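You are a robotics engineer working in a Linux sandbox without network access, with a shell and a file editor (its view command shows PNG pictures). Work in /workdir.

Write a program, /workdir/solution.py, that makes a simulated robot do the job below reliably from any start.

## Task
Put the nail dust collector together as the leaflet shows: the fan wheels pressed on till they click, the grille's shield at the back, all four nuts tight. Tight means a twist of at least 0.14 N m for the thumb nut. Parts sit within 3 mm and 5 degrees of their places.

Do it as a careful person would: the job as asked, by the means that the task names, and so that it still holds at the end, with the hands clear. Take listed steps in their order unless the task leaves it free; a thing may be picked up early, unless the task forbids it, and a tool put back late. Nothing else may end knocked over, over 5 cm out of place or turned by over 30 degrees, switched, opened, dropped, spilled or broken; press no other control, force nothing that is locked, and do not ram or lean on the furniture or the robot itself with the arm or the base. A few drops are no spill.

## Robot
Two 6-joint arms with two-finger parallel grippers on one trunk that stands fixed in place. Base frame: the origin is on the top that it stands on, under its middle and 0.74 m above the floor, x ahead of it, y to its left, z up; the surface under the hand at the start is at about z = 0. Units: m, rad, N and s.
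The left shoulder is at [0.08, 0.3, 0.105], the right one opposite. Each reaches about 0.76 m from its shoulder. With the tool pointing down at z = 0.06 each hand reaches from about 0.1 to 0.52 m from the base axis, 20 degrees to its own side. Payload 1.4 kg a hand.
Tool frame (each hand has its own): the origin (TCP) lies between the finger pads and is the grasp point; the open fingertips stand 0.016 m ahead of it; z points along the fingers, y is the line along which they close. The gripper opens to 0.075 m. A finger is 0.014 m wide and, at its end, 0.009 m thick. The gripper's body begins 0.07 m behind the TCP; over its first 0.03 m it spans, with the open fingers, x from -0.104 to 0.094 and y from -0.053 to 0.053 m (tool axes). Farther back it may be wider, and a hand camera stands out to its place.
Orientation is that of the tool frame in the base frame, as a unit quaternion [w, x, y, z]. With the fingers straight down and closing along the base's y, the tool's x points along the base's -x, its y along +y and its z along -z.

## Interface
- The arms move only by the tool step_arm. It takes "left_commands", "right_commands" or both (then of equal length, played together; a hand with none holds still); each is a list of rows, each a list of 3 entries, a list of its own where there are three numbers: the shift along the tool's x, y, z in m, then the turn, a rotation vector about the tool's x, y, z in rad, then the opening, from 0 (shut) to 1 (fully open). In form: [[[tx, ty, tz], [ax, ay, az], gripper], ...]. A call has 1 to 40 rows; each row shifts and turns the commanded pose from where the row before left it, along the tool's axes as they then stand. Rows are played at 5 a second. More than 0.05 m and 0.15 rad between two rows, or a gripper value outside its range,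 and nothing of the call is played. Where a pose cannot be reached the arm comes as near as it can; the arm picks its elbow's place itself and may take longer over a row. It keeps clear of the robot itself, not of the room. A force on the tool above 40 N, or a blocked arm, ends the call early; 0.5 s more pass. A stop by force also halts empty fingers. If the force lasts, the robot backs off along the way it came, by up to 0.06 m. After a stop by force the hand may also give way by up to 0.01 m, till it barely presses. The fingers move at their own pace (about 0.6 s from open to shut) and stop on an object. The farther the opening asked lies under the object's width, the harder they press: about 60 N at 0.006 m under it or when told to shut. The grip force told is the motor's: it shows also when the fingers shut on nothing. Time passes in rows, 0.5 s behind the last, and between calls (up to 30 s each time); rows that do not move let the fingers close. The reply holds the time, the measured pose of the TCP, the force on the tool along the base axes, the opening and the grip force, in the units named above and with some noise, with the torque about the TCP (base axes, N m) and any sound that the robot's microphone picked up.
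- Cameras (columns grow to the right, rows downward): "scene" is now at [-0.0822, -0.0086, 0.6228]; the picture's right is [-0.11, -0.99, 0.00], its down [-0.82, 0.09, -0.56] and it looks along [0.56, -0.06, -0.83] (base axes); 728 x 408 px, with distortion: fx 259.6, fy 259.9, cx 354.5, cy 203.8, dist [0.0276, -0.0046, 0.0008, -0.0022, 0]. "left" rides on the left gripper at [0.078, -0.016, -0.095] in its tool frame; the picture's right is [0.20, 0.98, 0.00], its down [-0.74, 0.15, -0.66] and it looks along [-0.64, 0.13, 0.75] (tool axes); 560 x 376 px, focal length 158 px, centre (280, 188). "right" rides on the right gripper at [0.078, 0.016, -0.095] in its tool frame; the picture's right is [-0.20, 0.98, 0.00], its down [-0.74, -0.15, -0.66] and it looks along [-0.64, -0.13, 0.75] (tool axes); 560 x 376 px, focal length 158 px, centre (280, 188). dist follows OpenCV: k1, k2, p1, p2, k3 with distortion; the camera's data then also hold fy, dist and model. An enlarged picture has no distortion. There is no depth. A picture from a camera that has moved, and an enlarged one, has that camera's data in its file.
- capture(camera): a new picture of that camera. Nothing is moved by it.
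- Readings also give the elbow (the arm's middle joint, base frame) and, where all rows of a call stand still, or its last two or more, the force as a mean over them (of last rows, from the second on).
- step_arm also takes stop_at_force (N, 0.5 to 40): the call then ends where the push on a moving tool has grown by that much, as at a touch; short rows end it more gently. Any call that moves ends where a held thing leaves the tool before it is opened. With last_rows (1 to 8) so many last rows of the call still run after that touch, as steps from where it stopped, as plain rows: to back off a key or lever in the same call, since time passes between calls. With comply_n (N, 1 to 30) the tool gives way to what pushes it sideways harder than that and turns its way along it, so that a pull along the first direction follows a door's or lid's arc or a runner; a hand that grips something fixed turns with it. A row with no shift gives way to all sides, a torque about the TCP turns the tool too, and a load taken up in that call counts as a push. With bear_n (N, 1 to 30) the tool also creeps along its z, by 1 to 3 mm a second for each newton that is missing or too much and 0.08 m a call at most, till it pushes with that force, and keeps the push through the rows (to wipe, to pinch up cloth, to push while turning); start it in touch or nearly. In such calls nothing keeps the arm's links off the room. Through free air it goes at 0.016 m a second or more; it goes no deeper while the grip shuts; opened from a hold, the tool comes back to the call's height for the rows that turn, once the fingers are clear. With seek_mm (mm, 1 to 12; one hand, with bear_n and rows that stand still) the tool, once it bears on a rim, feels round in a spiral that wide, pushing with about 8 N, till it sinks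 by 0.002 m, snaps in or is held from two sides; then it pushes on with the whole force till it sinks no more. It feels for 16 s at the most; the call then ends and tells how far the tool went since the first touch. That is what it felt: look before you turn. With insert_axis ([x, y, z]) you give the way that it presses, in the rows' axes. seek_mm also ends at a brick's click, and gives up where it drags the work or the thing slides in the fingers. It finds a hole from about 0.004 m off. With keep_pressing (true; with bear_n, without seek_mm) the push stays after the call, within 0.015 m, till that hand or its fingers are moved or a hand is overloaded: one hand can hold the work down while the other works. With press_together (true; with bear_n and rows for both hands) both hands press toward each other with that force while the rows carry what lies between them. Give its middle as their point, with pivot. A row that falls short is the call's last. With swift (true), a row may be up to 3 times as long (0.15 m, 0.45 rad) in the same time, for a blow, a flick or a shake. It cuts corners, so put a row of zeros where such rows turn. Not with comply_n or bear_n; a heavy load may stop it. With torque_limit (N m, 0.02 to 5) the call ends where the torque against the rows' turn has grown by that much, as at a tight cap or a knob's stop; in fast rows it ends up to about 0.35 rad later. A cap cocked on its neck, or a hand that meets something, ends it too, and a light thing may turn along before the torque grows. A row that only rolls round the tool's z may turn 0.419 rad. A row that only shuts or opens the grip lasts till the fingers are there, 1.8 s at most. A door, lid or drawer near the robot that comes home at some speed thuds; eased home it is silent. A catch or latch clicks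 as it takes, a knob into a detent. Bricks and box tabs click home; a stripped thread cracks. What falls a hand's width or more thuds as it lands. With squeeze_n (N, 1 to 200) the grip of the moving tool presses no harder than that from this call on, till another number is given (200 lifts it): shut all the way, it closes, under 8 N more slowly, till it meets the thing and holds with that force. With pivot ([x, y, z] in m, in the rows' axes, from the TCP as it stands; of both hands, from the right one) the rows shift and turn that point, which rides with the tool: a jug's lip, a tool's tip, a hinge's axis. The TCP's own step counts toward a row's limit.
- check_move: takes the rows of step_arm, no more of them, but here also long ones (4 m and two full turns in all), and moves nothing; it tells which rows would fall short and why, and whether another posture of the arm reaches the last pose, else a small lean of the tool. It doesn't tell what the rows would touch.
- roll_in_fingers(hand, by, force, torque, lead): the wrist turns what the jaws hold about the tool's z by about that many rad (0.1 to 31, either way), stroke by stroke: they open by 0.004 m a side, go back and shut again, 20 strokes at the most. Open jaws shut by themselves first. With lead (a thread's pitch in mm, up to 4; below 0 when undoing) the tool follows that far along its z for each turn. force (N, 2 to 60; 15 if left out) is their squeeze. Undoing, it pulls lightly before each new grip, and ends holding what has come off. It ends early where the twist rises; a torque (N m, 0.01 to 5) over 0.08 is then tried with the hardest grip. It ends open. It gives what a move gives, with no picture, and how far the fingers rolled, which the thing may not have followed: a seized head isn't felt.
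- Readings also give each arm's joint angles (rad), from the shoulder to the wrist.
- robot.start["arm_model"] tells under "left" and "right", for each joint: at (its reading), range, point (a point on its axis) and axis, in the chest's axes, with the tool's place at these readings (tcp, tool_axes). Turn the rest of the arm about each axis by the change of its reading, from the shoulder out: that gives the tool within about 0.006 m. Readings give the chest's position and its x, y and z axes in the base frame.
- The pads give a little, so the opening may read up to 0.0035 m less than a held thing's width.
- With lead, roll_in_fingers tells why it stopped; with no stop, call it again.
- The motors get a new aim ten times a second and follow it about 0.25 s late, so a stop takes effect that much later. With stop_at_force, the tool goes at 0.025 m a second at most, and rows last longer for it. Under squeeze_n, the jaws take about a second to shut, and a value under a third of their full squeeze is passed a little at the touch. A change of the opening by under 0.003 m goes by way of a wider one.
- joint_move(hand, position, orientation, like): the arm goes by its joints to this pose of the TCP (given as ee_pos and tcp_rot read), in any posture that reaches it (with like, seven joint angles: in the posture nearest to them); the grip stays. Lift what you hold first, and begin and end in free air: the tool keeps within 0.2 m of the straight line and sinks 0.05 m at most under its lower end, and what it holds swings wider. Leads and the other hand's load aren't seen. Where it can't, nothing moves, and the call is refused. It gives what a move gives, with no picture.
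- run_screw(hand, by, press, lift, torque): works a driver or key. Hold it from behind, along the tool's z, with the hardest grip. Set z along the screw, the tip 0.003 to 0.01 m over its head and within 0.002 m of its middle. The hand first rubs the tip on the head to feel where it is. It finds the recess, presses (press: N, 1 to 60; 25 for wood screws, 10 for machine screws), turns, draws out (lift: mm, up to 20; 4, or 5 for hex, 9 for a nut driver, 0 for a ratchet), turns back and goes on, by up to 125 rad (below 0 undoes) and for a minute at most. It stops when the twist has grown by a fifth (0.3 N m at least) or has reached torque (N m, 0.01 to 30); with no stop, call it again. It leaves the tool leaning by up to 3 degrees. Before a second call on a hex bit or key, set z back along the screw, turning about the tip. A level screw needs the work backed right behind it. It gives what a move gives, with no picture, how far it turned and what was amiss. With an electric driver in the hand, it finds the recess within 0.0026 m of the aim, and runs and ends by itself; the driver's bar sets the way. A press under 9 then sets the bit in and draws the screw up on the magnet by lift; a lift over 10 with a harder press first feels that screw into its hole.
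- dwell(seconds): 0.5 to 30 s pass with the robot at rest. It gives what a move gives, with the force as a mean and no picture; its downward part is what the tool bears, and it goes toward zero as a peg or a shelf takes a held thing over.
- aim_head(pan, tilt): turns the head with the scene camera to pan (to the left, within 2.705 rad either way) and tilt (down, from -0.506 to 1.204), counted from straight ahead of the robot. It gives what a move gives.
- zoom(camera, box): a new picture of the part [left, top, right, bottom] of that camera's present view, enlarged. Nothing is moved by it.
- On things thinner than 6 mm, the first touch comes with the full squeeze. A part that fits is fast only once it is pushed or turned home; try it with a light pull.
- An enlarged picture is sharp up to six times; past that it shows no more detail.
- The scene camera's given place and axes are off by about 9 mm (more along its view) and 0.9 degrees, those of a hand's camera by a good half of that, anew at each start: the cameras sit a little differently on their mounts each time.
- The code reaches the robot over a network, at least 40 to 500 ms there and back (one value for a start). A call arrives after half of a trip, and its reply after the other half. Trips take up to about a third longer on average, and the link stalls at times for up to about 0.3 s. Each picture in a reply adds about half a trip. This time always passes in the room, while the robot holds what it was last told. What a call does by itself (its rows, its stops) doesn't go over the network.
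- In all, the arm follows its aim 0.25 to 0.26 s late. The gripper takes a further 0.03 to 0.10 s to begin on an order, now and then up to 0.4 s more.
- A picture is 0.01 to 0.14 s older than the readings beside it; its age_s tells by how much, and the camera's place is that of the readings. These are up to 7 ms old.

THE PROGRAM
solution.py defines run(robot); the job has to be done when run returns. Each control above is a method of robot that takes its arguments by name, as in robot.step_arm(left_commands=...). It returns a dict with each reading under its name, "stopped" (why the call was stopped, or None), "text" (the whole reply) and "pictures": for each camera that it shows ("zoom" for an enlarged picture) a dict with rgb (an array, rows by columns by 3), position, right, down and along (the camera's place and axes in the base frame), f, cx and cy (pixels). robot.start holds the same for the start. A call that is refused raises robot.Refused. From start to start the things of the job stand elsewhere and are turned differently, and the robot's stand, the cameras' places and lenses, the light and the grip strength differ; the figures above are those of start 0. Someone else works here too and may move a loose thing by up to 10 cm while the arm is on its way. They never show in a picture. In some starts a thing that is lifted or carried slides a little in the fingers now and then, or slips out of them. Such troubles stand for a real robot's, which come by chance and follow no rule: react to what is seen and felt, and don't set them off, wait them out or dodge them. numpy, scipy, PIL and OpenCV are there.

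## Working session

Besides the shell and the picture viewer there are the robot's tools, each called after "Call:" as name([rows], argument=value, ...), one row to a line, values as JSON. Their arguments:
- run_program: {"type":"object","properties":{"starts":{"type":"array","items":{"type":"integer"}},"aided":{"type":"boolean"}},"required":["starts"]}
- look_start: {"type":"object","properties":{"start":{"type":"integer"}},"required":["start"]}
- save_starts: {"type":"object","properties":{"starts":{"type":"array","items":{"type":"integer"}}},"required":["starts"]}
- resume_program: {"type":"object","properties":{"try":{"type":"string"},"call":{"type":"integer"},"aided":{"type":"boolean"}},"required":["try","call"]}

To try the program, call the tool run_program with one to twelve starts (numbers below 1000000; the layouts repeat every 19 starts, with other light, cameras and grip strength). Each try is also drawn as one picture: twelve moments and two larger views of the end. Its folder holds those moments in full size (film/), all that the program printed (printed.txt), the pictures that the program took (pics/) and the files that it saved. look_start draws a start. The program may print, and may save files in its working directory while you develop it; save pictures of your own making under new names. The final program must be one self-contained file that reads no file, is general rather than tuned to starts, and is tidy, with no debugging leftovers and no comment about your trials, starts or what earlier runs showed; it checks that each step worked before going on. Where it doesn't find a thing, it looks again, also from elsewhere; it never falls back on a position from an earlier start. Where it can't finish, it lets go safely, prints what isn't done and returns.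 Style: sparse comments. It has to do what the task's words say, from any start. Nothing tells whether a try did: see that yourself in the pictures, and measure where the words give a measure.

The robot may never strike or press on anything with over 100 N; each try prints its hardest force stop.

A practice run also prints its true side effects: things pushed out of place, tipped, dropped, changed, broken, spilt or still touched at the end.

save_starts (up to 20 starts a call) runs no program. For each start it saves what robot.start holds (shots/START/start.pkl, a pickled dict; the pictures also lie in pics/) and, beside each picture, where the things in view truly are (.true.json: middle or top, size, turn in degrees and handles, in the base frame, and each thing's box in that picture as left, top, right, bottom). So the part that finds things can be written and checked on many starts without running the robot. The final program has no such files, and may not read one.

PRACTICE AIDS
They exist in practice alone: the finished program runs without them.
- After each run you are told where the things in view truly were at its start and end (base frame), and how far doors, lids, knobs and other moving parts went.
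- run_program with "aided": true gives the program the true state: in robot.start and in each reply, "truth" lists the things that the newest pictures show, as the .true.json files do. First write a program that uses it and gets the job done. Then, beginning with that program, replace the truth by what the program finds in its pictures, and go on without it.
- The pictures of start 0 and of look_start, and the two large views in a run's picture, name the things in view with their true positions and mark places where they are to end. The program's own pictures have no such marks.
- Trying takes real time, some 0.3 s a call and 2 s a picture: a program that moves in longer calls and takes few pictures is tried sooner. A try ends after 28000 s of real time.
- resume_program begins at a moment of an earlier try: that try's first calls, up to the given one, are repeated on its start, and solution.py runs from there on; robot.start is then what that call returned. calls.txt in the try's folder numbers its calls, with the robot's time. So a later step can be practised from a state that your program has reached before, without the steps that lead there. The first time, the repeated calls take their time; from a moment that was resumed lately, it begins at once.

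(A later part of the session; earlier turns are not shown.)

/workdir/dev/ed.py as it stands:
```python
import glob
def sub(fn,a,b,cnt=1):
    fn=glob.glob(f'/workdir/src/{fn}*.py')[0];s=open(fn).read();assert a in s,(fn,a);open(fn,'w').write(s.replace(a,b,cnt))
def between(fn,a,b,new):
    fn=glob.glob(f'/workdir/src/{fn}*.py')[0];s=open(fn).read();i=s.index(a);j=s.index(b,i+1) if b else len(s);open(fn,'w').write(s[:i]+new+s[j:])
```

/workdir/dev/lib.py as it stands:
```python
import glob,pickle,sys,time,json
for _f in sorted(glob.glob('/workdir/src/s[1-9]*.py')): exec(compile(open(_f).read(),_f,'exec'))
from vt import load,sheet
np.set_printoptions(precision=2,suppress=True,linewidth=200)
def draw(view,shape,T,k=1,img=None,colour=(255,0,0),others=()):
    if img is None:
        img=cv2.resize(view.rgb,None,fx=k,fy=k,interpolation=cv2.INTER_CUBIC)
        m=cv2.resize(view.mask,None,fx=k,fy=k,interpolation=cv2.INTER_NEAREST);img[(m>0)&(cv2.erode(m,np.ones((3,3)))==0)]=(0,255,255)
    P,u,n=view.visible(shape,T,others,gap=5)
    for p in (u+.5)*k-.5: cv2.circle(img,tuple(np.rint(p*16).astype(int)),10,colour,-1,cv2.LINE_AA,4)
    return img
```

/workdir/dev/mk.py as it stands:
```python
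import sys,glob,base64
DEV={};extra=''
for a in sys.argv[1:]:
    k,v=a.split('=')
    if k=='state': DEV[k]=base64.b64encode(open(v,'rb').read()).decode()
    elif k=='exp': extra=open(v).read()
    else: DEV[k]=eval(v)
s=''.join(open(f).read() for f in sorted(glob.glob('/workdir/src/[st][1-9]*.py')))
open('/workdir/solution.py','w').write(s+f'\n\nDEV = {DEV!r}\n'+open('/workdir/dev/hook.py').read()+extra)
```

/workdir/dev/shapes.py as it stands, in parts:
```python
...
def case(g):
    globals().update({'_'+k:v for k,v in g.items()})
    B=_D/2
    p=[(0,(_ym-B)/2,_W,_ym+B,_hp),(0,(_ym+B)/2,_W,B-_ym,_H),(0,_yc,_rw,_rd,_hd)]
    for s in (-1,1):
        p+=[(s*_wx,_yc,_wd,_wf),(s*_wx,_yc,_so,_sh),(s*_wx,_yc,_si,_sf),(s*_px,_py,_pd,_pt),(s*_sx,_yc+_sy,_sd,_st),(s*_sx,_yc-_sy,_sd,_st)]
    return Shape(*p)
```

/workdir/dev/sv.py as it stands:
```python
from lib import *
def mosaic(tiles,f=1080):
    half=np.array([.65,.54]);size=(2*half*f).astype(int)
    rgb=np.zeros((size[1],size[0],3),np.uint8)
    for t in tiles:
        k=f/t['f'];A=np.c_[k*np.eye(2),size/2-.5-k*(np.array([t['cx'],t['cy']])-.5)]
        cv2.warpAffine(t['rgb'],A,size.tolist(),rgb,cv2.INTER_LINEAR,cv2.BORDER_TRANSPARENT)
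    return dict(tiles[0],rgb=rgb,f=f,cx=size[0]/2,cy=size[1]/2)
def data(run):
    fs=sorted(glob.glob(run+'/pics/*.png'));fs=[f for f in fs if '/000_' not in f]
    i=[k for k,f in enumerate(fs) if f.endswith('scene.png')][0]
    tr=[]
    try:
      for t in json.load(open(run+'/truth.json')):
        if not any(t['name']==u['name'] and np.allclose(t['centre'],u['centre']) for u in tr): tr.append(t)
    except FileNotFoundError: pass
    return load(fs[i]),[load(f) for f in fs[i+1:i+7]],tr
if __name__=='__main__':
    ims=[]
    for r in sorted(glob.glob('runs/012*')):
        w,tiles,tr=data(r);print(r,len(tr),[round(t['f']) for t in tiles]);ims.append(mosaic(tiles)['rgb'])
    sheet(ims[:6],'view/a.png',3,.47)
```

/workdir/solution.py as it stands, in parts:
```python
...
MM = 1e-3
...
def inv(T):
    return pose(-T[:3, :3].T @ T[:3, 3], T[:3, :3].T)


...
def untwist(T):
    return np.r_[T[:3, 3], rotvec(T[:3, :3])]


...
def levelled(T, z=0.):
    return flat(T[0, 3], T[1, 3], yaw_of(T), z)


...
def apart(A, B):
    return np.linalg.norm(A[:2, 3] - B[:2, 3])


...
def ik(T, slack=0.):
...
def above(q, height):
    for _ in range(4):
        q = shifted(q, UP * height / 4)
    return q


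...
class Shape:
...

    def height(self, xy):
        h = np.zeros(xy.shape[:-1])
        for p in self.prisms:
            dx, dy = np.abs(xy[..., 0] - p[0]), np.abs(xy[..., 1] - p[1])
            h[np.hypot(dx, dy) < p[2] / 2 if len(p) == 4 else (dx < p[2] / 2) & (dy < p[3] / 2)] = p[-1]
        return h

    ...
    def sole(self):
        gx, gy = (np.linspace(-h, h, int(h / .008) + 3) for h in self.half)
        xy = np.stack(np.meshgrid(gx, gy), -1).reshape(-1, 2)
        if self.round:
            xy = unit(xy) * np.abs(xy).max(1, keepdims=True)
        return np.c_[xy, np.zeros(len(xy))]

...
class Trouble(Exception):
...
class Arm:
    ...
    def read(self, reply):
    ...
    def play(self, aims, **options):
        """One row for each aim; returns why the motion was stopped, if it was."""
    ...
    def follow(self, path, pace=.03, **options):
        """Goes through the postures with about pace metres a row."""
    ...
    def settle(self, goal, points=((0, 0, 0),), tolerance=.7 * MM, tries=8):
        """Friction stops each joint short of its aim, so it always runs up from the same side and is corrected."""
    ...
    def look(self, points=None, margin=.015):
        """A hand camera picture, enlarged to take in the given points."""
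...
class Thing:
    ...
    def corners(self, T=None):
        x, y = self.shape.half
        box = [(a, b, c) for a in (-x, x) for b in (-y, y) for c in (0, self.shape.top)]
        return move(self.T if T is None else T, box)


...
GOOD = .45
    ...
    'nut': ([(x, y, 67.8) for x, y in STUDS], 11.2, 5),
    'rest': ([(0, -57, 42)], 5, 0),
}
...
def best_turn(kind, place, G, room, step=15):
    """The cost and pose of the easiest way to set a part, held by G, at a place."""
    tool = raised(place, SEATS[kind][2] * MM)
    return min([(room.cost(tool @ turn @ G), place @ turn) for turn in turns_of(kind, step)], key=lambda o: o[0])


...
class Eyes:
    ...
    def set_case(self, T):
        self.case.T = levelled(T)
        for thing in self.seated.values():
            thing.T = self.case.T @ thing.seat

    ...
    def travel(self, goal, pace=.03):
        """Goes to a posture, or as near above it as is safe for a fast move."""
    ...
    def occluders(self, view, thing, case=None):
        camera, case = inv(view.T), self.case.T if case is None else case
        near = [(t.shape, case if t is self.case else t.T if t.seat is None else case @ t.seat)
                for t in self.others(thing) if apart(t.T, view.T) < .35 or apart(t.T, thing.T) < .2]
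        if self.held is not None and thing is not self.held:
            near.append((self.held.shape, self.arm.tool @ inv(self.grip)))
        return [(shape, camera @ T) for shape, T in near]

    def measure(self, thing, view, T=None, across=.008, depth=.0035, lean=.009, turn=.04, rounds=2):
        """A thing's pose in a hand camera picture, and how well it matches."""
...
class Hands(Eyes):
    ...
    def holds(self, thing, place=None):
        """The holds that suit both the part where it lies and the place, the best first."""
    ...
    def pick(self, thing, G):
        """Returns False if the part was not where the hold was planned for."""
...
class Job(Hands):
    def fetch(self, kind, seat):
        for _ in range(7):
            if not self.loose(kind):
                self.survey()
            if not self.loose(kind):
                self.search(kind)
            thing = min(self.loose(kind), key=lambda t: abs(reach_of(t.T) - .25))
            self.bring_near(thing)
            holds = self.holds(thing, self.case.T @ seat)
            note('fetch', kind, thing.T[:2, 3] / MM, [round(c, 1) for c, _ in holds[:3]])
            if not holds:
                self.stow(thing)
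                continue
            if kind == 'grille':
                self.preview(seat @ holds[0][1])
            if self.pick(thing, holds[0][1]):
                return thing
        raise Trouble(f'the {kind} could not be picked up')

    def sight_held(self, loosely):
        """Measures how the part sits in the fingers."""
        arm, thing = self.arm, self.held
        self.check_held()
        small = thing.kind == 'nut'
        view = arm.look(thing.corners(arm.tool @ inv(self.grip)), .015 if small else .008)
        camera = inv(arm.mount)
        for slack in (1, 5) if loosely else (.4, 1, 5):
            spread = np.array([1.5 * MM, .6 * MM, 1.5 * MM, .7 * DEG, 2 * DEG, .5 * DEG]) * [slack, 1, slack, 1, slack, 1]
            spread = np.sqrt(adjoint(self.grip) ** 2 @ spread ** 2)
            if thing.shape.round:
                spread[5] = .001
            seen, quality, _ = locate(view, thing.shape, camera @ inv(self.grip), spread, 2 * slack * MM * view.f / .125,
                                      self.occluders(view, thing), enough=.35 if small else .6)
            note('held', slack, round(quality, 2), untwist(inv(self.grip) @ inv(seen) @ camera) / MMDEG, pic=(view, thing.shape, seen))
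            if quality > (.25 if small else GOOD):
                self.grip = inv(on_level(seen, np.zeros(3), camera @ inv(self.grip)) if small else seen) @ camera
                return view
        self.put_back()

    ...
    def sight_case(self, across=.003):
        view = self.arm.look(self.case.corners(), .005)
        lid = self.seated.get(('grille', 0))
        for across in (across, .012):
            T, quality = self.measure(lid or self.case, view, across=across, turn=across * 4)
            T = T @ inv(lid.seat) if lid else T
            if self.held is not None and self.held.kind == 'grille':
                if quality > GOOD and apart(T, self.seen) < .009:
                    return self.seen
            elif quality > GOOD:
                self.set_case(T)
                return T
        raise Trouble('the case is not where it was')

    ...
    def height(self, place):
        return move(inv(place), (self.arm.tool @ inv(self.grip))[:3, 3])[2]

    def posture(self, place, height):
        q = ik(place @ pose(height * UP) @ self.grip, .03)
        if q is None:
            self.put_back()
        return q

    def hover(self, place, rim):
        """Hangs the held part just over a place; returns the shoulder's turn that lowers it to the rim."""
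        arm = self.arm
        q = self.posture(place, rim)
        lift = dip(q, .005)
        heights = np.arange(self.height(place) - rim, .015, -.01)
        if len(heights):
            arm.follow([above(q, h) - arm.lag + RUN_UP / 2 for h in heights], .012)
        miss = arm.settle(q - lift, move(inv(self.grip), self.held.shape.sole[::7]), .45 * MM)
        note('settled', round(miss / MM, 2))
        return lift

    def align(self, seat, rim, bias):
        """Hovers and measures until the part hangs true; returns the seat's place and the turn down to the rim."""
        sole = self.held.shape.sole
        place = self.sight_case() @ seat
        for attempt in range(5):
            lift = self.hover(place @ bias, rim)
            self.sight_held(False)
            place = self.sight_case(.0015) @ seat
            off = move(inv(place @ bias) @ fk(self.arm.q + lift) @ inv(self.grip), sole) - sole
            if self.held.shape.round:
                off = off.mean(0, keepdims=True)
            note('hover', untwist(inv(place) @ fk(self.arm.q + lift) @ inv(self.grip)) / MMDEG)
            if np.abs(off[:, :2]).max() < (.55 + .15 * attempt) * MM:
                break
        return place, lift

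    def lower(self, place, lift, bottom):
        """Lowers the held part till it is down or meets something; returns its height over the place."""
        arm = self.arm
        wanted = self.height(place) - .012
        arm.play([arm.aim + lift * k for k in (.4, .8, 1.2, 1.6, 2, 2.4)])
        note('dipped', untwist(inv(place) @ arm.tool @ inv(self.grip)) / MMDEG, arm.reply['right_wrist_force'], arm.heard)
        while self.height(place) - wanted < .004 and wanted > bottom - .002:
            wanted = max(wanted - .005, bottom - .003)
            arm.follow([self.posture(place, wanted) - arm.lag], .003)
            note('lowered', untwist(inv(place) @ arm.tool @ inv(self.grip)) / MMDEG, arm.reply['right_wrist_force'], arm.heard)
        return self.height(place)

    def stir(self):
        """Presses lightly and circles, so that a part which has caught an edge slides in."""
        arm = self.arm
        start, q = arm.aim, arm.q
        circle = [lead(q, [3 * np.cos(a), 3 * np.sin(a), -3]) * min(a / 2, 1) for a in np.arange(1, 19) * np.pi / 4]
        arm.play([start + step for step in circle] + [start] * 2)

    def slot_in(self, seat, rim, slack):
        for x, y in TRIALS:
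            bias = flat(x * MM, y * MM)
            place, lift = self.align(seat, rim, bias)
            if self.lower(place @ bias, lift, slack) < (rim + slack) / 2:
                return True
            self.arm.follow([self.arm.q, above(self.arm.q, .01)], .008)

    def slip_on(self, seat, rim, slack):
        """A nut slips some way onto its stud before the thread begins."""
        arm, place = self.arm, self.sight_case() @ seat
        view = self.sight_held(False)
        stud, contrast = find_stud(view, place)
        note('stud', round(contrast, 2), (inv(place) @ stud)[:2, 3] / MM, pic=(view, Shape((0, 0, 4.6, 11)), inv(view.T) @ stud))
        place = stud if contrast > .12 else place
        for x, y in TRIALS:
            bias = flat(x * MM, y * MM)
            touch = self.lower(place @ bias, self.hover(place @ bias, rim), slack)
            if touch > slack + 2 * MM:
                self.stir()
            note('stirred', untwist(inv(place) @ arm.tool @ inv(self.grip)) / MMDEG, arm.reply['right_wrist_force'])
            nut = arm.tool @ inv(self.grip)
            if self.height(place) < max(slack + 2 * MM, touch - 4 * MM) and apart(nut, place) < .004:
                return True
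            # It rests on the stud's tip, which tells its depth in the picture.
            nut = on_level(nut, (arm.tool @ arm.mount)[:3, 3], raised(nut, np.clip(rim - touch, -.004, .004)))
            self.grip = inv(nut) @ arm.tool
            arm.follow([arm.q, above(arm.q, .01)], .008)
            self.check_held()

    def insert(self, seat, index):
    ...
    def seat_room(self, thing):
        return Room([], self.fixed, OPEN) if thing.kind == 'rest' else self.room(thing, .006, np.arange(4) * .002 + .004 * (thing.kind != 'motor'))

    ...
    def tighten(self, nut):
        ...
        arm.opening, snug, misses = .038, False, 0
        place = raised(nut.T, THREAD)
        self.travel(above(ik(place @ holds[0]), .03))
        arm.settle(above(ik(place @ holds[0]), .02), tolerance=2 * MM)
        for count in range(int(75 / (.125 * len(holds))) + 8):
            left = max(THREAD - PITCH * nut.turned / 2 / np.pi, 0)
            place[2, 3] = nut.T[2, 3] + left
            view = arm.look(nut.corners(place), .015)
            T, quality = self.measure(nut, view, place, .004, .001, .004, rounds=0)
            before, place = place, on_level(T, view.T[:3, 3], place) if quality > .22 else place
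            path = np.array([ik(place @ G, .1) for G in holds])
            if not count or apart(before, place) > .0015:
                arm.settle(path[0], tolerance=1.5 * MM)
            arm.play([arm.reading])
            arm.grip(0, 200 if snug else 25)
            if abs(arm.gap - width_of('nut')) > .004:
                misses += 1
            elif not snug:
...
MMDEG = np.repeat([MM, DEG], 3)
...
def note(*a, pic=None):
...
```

View /workdir/view/a.png

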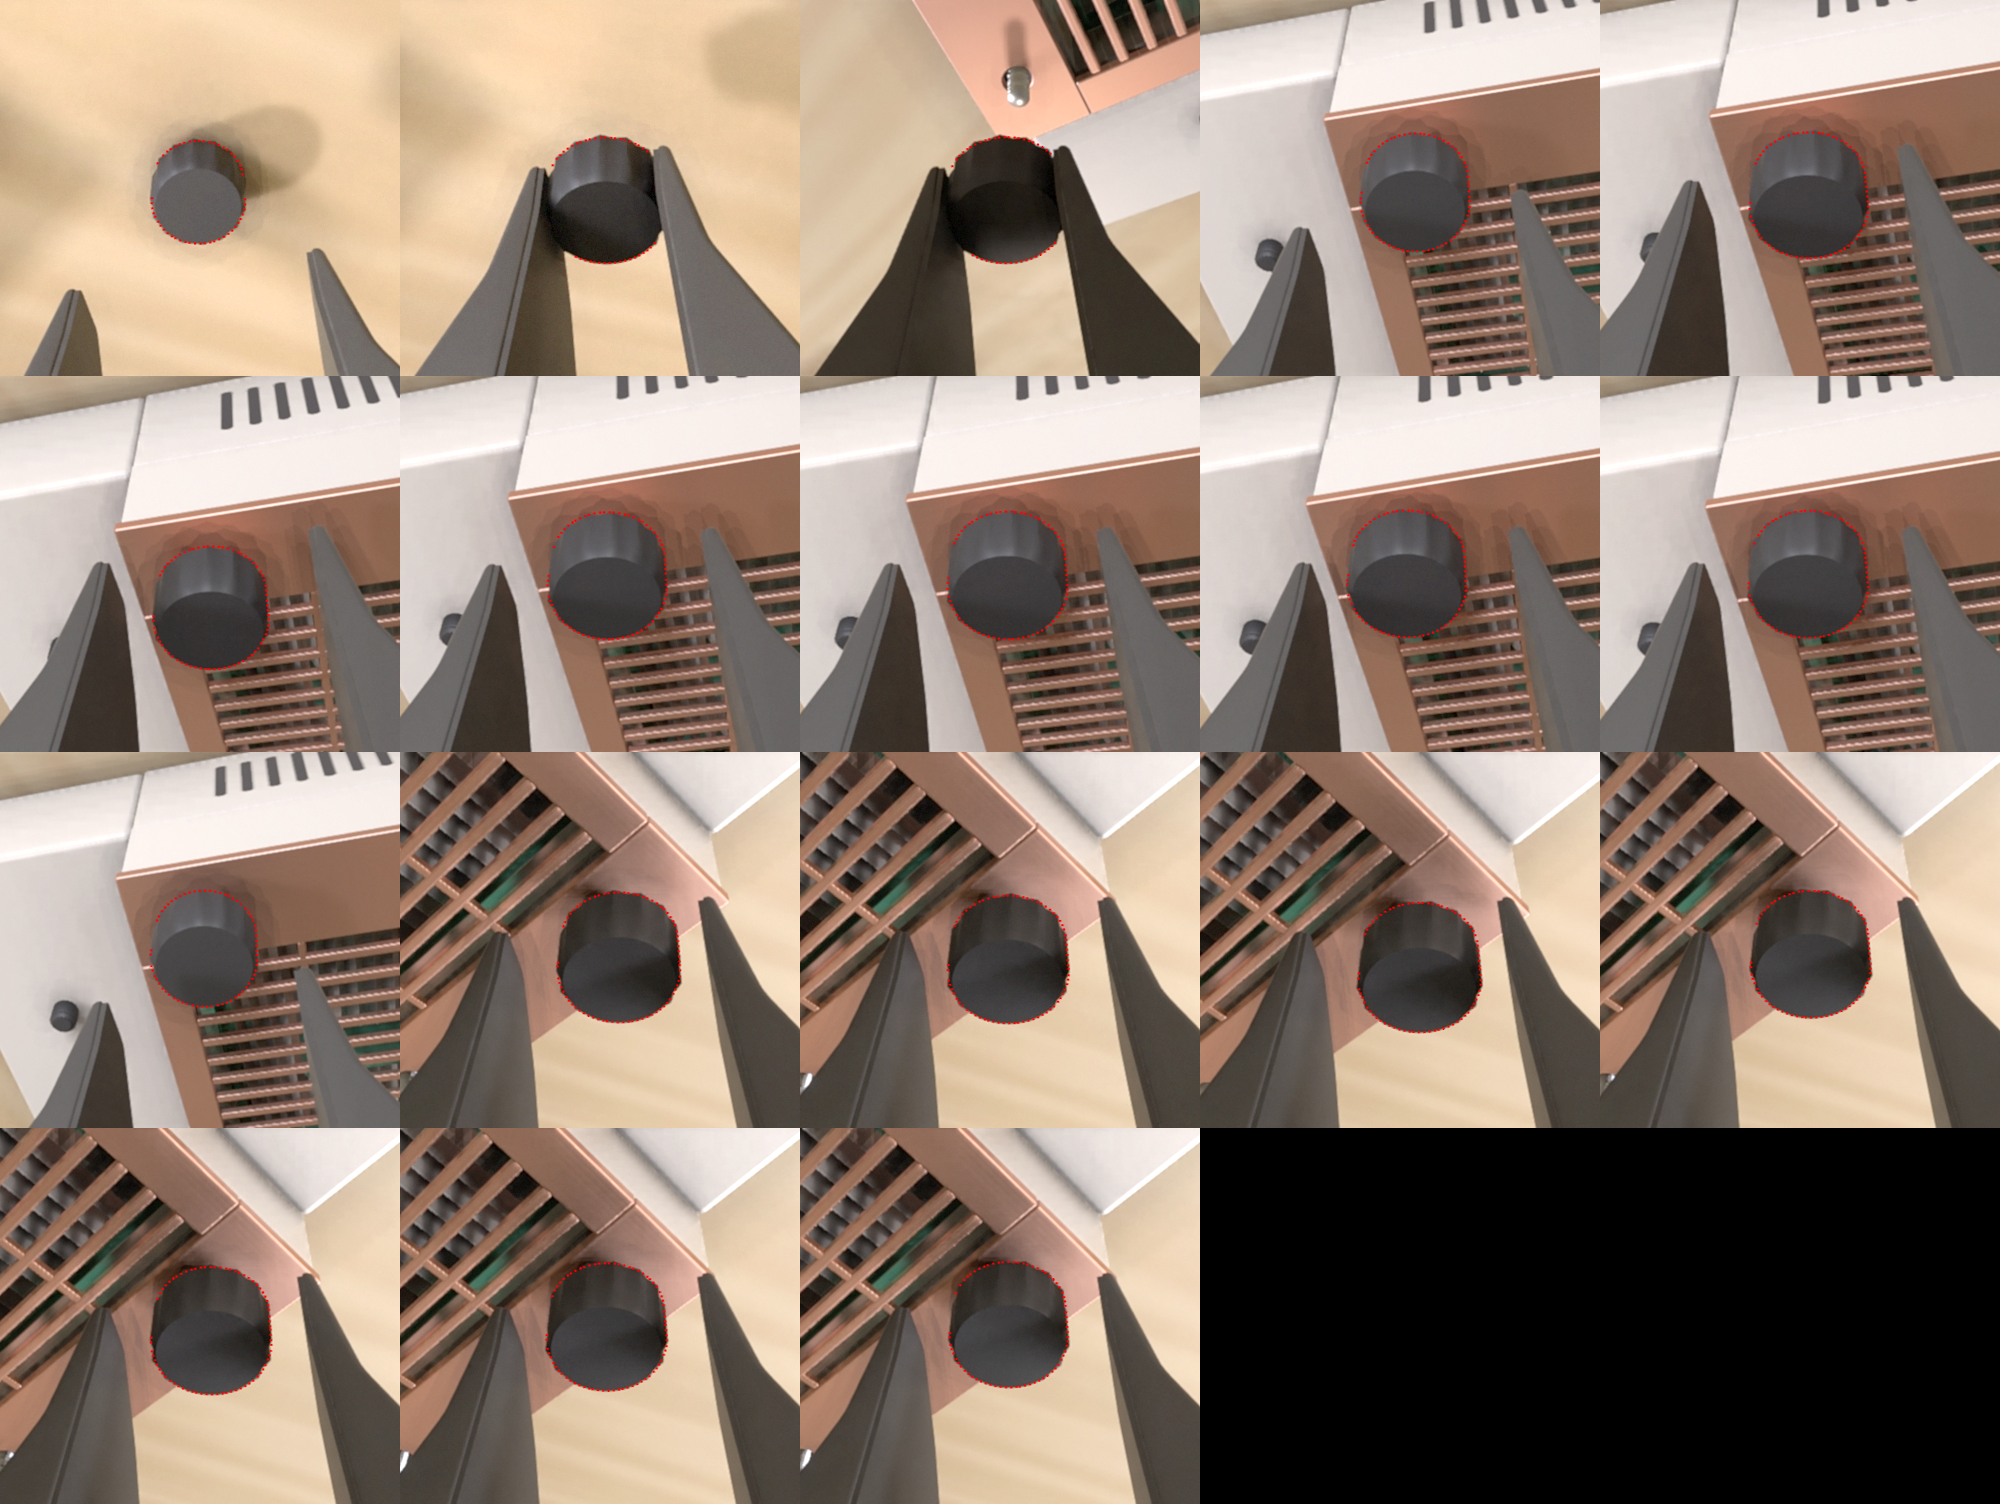

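```bash
cd /workdir; ls dev runs | tr '\n' ' '; for t in t3 t5 t13; do echo "--- $t"; cat dev/$t.py | head -40; done
```

```text
dev: D15.pkl ba.py ba2.py base.py common.py e1.py e10.py e11.py e12.py e13.py e14.py e15.py e16.py e17.py e18.py e19.py e2.py e20.py e3.py e4.py e5.py e6.py e7.py e8.py e9.py ed.py hook.py k0.py kin.py l.sh lay.py lib.py log.py mk.py o.py q.py shapes.py st.py sv.py t.py t10.py t11.py t12.py t13.py t14.py t15.py t16.py t17.py t18.py t19.py t2.py t3.py t4.py t5.py t6.py t7.py t8.py t9.py tn.py tr.py vis.py vt.py x1.py  runs: 002_start0 003_start0 004_start0 005_start0 005_start1 005_start2 006_start0 006_start7 006_start9 007_start0 007_start7 008_start7 009_start2 009_start7 010_start0 010_start7 011_start0 012_start19 012_start20 012_start21 012_start22 012_start23 012_start24 012_start25 012_start26 012_start27 012_start28 013_start2 014_start2 014_start4 015_start0 015_start11 015_start14 015_start2 015_start7 015_start9 016_start2 016_start7 017_start2 018_start2 019_start2 020_start2 021_start2 022_start2 023_start2 024_start2 025_start2 026_start2 027_start2 028_start2 029_start2 030_start2 031_start2 032_start2 033_start2 034_start2 035_start2 036_start2 037_start2 --- t3
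from lib import *
from lay import *
from t import world
ims=[]
for s in range(19):
    th,things,fixed,table=world(s);t0=time.time()
    table=cv2.convexHull(np.vstack([table,np.float32([[.1,.2],[-.08,.0],[-.08,-.3]])]))[:,0]
    case=[t for t in things if t.kind=='case'][0];others=[t for t in things if t is not case]
    room=Room(others,fixed,.03);H=ranked_holds('case',case.T,room);ok=None
    for cost,T,clash in case_places(case,others,fixed,table):
        r2=Room([t for t in others if t not in clash],fixed,.03)
        if any(r2.cost(T@G)<np.inf for c,G in H): ok=1;break
    out=[s,ok,len(H),round(cost,1),round(reach_of(T),2),round(bearing_of(T)/DEG),len(clash)]
    im=drawlay(th,str(s));cv2.polylines(im,[np.array([px(p) for p in footprint(case.shape,T)])],True,(255,0,0),1,cv2.LINE_AA,4)
    for t in sorted(clash,key=lambda t:-t.shape.half[0]):
        o=[u for u in things if u is not t];H=ranked_holds(t.kind,t.T,Room(o,fixed,width_of(t.kind)+.02));P=free_places(t,o,fixed,table,[footprint(case.shape,T,.02)])
        if not H or not P: out.append(f'NO {t.kind} {len(H)} {len(P)}');continue
        cv2.line(im,px(t.T[:2,3]),px(P[0][1][:2,3]),(255,0,255),1,cv2.LINE_AA,4);t.T=P[0][1]
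    case.T=T
    for t in list(others):
        if t.kind in('motor','wheel'):
            o=[u for u in things if u is not t];H=ranked_holds(t.kind,t.T,Room(o,fixed,width_of(t.kind)+.02));things.remove(t)
            if not H or H[0][0]>2.5:out.append((t.kind,H and round(float(H[0][0]),1)))
    for k in('guard','filter','grille','nut','rest'):
      for t in sorted([t for t in things if t.kind==k],key=lambda t:reach_of(t.T)):
        o=[u for u in things if u is not t];H=ranked_holds(t.kind,t.T,Room(o,fixed,width_of(t.kind)+.02),32)
        if not H:
            c,d=plan_drag(t,o,fixed,table);cv2.line(im,px(t.T[:2,3]),px(t.T[:2,3]+d[:2]),(0,0,0),1,cv2.LINE_AA,4);t.T=pose(d)@t.T
            cv2.polylines(im,[np.array([px(p) for p in footprint(t.shape,t.T)])],True,COL[k],1,cv2.LINE_AA,4);H=ranked_holds(t.kind,t.T,Room(o,fixed,width_of(t.kind)+.02),32);out.append(f'drag{c:.1f}')
        if k!='nut' or not H or H[0][0]>1.5:out.append(f'{k}:{H[0][0] if H else -1:.1f}')
        things.remove(t)
    print(*out,round(time.time()-t0,1));ims.append(im)
sheet(ims,'view/a.png',5)
--- t5
from lib import *
from sv import data
PARK=np.array([0,-.35,.85,.3,1.57,0])
COUNT=dict(case=1,grille=1,rest=1,guard=1,filter=2,wheel=2,motor=2,nut=4)
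for k in MERIT: MERIT[k]=0.03
ims=[]
for r in sorted(glob.glob('runs/012*')):
    w,tiles,tr=data(r);v=mosaic(tiles);cover_robot(v,PARK);out=r[-2:];t0=time.time();things=[];im=v.rgb.copy()
    for k,n in COUNT.items():
        P=np.array([t['centre'][:2]+[t['yaw']] for t in tr if t['name'].endswith(k)])
        c=find(v,k,(.38,-.28),.5,count=n+(k!='case'),slack=6 if k=='case' else 1)
        if k=='case':
            T=c[0][1];v.T=flat(*P[0,:2],P[0,2]*DEG)@inv(T)@v.T;c[0]=(c[0][0],flat(*P[0,:2],P[0,2]*DEG))
        out+=f' {k[:3]}:'+','.join((f'[{d/MM:.0f}]' if d<.025 else 'X')+f'{m*100:.0f}' for m,T in c[:n+1] for d in[np.linalg.norm(P[:,:2]-T[:2,3],axis=1).min()])
        for m,T in c[:n]:
            draw(v,SHAPES[k],inv(v.T)@T,img=im)
            for H in hulls(SHAPES[k],T): v.cover(move(inv(v.T),H))
        if k=='case':
            w=View(w);w.T=v.T;T=find_leaflet(w,P[0,:2]);t=[t for t in json.load(open(r+'/truth.json'))+json.load(open(f'shots/{int(r[-2:])%19}/pics/000_scene.true.json'))['things'] if t['name'].endswith('leaflet')]
            if t: d=untwist(inv(flat(*t[0]['centre'][:2],t[0]['yaw']*DEG))@T);out+=f' leaf {d[0]/MM:.0f} {d[1]/MM:.0f} {d[5]/DEG:.0f}'
            for H in hulls(SHAPES['leaflet'],T): v.cover(move(inv(v.T),H))
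    print(out,round(time.time()-t0,1))
    im[v.mask>0,2]=160
    ims.append(im[:900,150:])
sheet(ims[:2]+ims[7:9],'view/a.png',2,.55)
--- t13
from t8 import *
from t10 import grav
import io,contextlib
print(sag(np.array([0,.5,1.3,1,1.2,.3]))/DEG,grav(np.array([0,.5,1.3,1,1.2,.3]))*[0,.07,.08,.2,.3,0])
class FA:
    offset=np.zeros(6);mount=CAMERA;reading=np.array([.009,.445,1.307,1.414,1.562,.01])
    error=Arm.error;q=Arm.q
import lib,st
def f(s):
    cv2.setNumThreads(1)
    out=pickle.loads(zlib.decompress(open(f'runs/015_start{s}/sights.z','rb').read()));th=layout(s);res=f'{s}:'
    lg=[];Calibration.add.__globals__['note']=lambda *a,**k:lg.append(a[1]);Calibration.add.__globals__['MMDEG']=MMDEG
    for order in([0,2,3,4,5],[1,6,7,8,9],[10,11,12,13,2],[4,5,6,7,8]):
        arm=FA();STAND[:]=0;c=Calibration(arm);c.new_stand(out[0][1]);t0=time.time()
        for i in order:
            kind,T,rd,way,rgb,f_,ce,mask=out[i];arm.reading=rd;c.add(mkview(rgb,f_,ce,mask),[])
        res+=f'\n  {np.array(lg[-5:])} {(untwist(inv(truth(th,"case",out[0][1])[1])@c.stands[0])/MMDEG)[[0,1,5]]} {c.x[:6]/DEG} {STAND/MM} {time.time()-t0:.0f}s'
    for kind,T,rd,way,rgb,f_,ce,mask in out[14:]:
        if kind=='case':continue
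        G=truth(th,kind,T)[1];arm.reading=rd;cam=fk(arm.q)@arm.mount;v=mkview(rgb,f_,ce,mask);sp=[.008,.008,.004,.01,.01,.001 if kind=='wheel' else .04]
        S,q,_=locate(v,SHAPES[kind],inv(cam)@T,sp,.016*f_/.25);res+=f' {kind[:2]}{q*100:.0f}'+str(((cam@S-G)[:3,3]/MM).round().astype(int).tolist()).replace(' ','')
    return res
if __name__=='__main__':
    for o in Pool(2).map(f,[2,0,7,9,11,14]):print(o)
```

```bash
cd /workdir; python3 dev/t5.py
```

```text
19 cas:[0]52 leaf -28 3 -1 gri:[3]74 res:[10]59 gua:[7]55,X18 fil:[4]44,[3]40 whe:[3]75,[2]65 mot:[2]35,[4]31 nut:[3]47,[2]38,[2]34,[3]29,X7 27.1
20 cas:[0]53 leaf -10 -0 0 gri:[1]74 res:[9]46 gua:[2]60,X23 fil:[2]40,[2]34,X3 whe:[3]52,[4]39 mot:[4]26,X3 nut:[5]47,[2]46,[5]34,[2]32,X10 33.3
21 cas:[0]51 leaf 38 -28 -2 gri:[1]70 res:[1]52 gua:[5]72,X27 fil:[4]47,[2]43,X4 whe:[1]75,[1]63 mot:[3]41,[3]36 nut:[3]60,[3]47,[2]46,[2]38,X8 27.1
22 cas:[0]46 leaf -11 2 -0 gri:[2]76 res:[7]51 gua:[5]58 fil:[4]40,[5]38,X4 whe:[3]62,[2]56 mot:[4]37,[3]33 nut:[3]40,[3]40,[2]37,[2]33,X6 24.5
23 cas:[0]49 leaf -15 0 0 gri:[2]69 res:[0]47 gua:[2]61,X17 fil:[1]43,[1]35 whe:[2]64,[2]56 mot:[3]38,[3]36 nut:[3]44,[2]32,[3]28,[3]26,X6 28.9
24 cas:[0]49 leaf -7 1 -0 gri:[1]76 res:[4]56 gua:[5]54,X8 fil:[2]35,[2]28 whe:[1]49,[1]46 mot:[2]38,[3]37 nut:[2]47,[3]46,[2]38,[2]35,X4 28.3
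25 cas:[0]37 leaf -9 3 0 gri:[1]66 res:[2]37 gua:[6]63,X16 fil:[2]39,[1]31,X6 whe:[1]74,[1]64 mot:[5]30,[5]27 nut:[2]46,[3]46,[2]31,[2]25,X8 29.9
26 cas:[0]51 leaf -8 3 0 gri:[0]71 res:[16]49 gua:[3]62,X14 fil:[2]36,[2]28 whe:[1]58,[1]53 mot:[2]40,[3]25,X3 nut:[2]42,[2]41,[3]34,[2]27,X8 36.3
27 cas:[0]39 leaf -16 5 0 gri:[5]74 res:[8]55 gua:[4]64 fil:[7]39,[8]18 whe:[4]70,[3]65 mot:[6]27,[6]26 nut:[5]50,[6]47,[5]46,[2]23,X11 25.9
28 cas:[0]52 leaf -13 0 -1 gri:[2]75 res:[2]49 gua:[14]53,X17 fil:[3]42,[2]41,X10 whe:[3]73,[2]61 mot:[3]35,[3]34 nut:[2]47,[3]42,[2]42,[2]28,X9 30.3
```

```bash
cd /workdir; cat > /tmp/p.py <<'E'
import sys; sys.path.insert(0,'/workdir/dev')
from ed import *
sub('s8',"'rest': ([(0, -57, 42)], 5, 0),","'rest': ([(0, -57, 42.8)], 5, 0),")
sub('t1','''            if kind == 'grille':
                self.preview(seat @ holds[0][1])
            if self.pick(thing, holds[0][1]):''','''            G = holds[0][1]
            if kind in ('grille', 'rest'):
                self.preview(best_turn(kind, self.case.T @ seat, G, self.seat_room(thing))[1] @ G)
            if self.pick(thing, G):''')
sub('t1',"enough=.35 if small else .6)","enough=.6)")
sub('t1',"quality > (.25 if small else GOOD)","quality > (.35 if small else GOOD)")
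sub('t1',", enough=.6)",")") if 0 else None
sub('t1','''self.occluders(view, thing), enough=.6)''','''self.occluders(view, thing))''')
between('t1','''        lid = self.seated.get(('grille', 0))
        for across''','''    def height(self''','''        lid, held = self.seated.get(('grille', 0)), self.held and self.held.kind
        for across in (across, .012):
            T, quality = self.measure(lid or self.case, view, across=across, turn=across * 4)
            T = T @ inv(lid.seat) if lid else T
            if quality > GOOD and held != 'grille':
                self.set_case(T)
                return self.seen @ levelled(inv(self.seen) @ T) if held == 'rest' else T
            if quality > GOOD and apart(T, self.seen) < .009:
                return self.seen
        raise Trouble('the case is not where it was')

    def preview(self, tool):
        """A large part will hide its seat, so the empty hand measures it from the same posture beforehand."""
        q = above(ik(tool), .02)
        self.travel(q)
        self.arm.settle(q, tolerance=2 * MM)
        self.sight_case()
        self.seen = self.sight_case(.0015)
        lid = self.seated.get(('grille', 0))
        if lid:
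            # The grille has some play on its studs.
            T, quality = self.measure(self.case, self.arm.look(self.case.corners(), .005), self.seen, .0015, .002, turn=.008)
            if quality > GOOD and apart(T, self.seen) < .003:
                lid.seat, self.seen = levelled(inv(T) @ self.seen @ lid.seat, lid.seat[2, 3]), T
                self.set_case(T)

''')
between('t1','''    def lower(self''','''    def stir(self''','''    def lower(self, place, lift, bottom):
        """Lowers the held part as far as it goes; returns its height over the place at the first halt and at the end."""
        arm = self.arm
        wanted = self.height(place) - .012
        arm.play([arm.aim + lift * k for k in (.4, .8, 1.2, 1.6, 2, 2.4)])
        note('dipped', untwist(inv(place) @ arm.tool @ inv(self.grip)) / MMDEG, arm.reply['right_wrist_force'], arm.heard)
        touch = self.height(place)
        if touch > max(wanted + .004, bottom + .002):
            self.stir()
            note('stirred', untwist(inv(place) @ arm.tool @ inv(self.grip)) / MMDEG, arm.reply['right_wrist_force'])
        while self.height(place) - wanted < .004 and wanted > bottom - .002:
            wanted = max(wanted - .005, bottom - .003)
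            arm.follow([self.posture(place, wanted) - arm.lag], .003)
            note('lowered', untwist(inv(place) @ arm.tool @ inv(self.grip)) / MMDEG, arm.reply['right_wrist_force'], arm.heard)
        return touch, self.height(place)

''')
sub('t1','''            if self.lower(place @ bias, lift, slack) < (rim + slack) / 2:''','''            touch, height = self.lower(place @ bias, lift, slack)
            if height < (rim + slack) / 2:''')
between('t1','''            touch = self.lower(place @ bias, self.hover''','''            # It rests on''','''            touch, height = self.lower(place @ bias, self.hover(place @ bias, rim), slack)
            nut = arm.tool @ inv(self.grip)
            if height < max(slack + 2 * MM, touch - 4 * MM) and apart(nut, place) < .004:
                return True
''')
sub('t1','''T, quality = self.measure(nut, view, place, .004, .001, .004, rounds=0)''','''T, quality = self.measure(nut, view, place, .004, .001, .004, rounds=1)''')
sub('t1','if quality > .22 else place','if quality > .35 else place')
sub('t1','(.55 + .15 * attempt) * MM','(.6 + .2 * attempt) * MM')
sub('t1',"self.held.shape.sole[::7]), .45 * MM)","self.held.shape.sole[::7]), .5 * MM, 6)")
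E
python3 /tmp/p.py; python3 dev/mk.py; python3 -m pyflakes solution.py 2>/dev/null | head; python3 -c "import ast;ast.parse(open('solution.py').read())"
```

```text
(no output)
```

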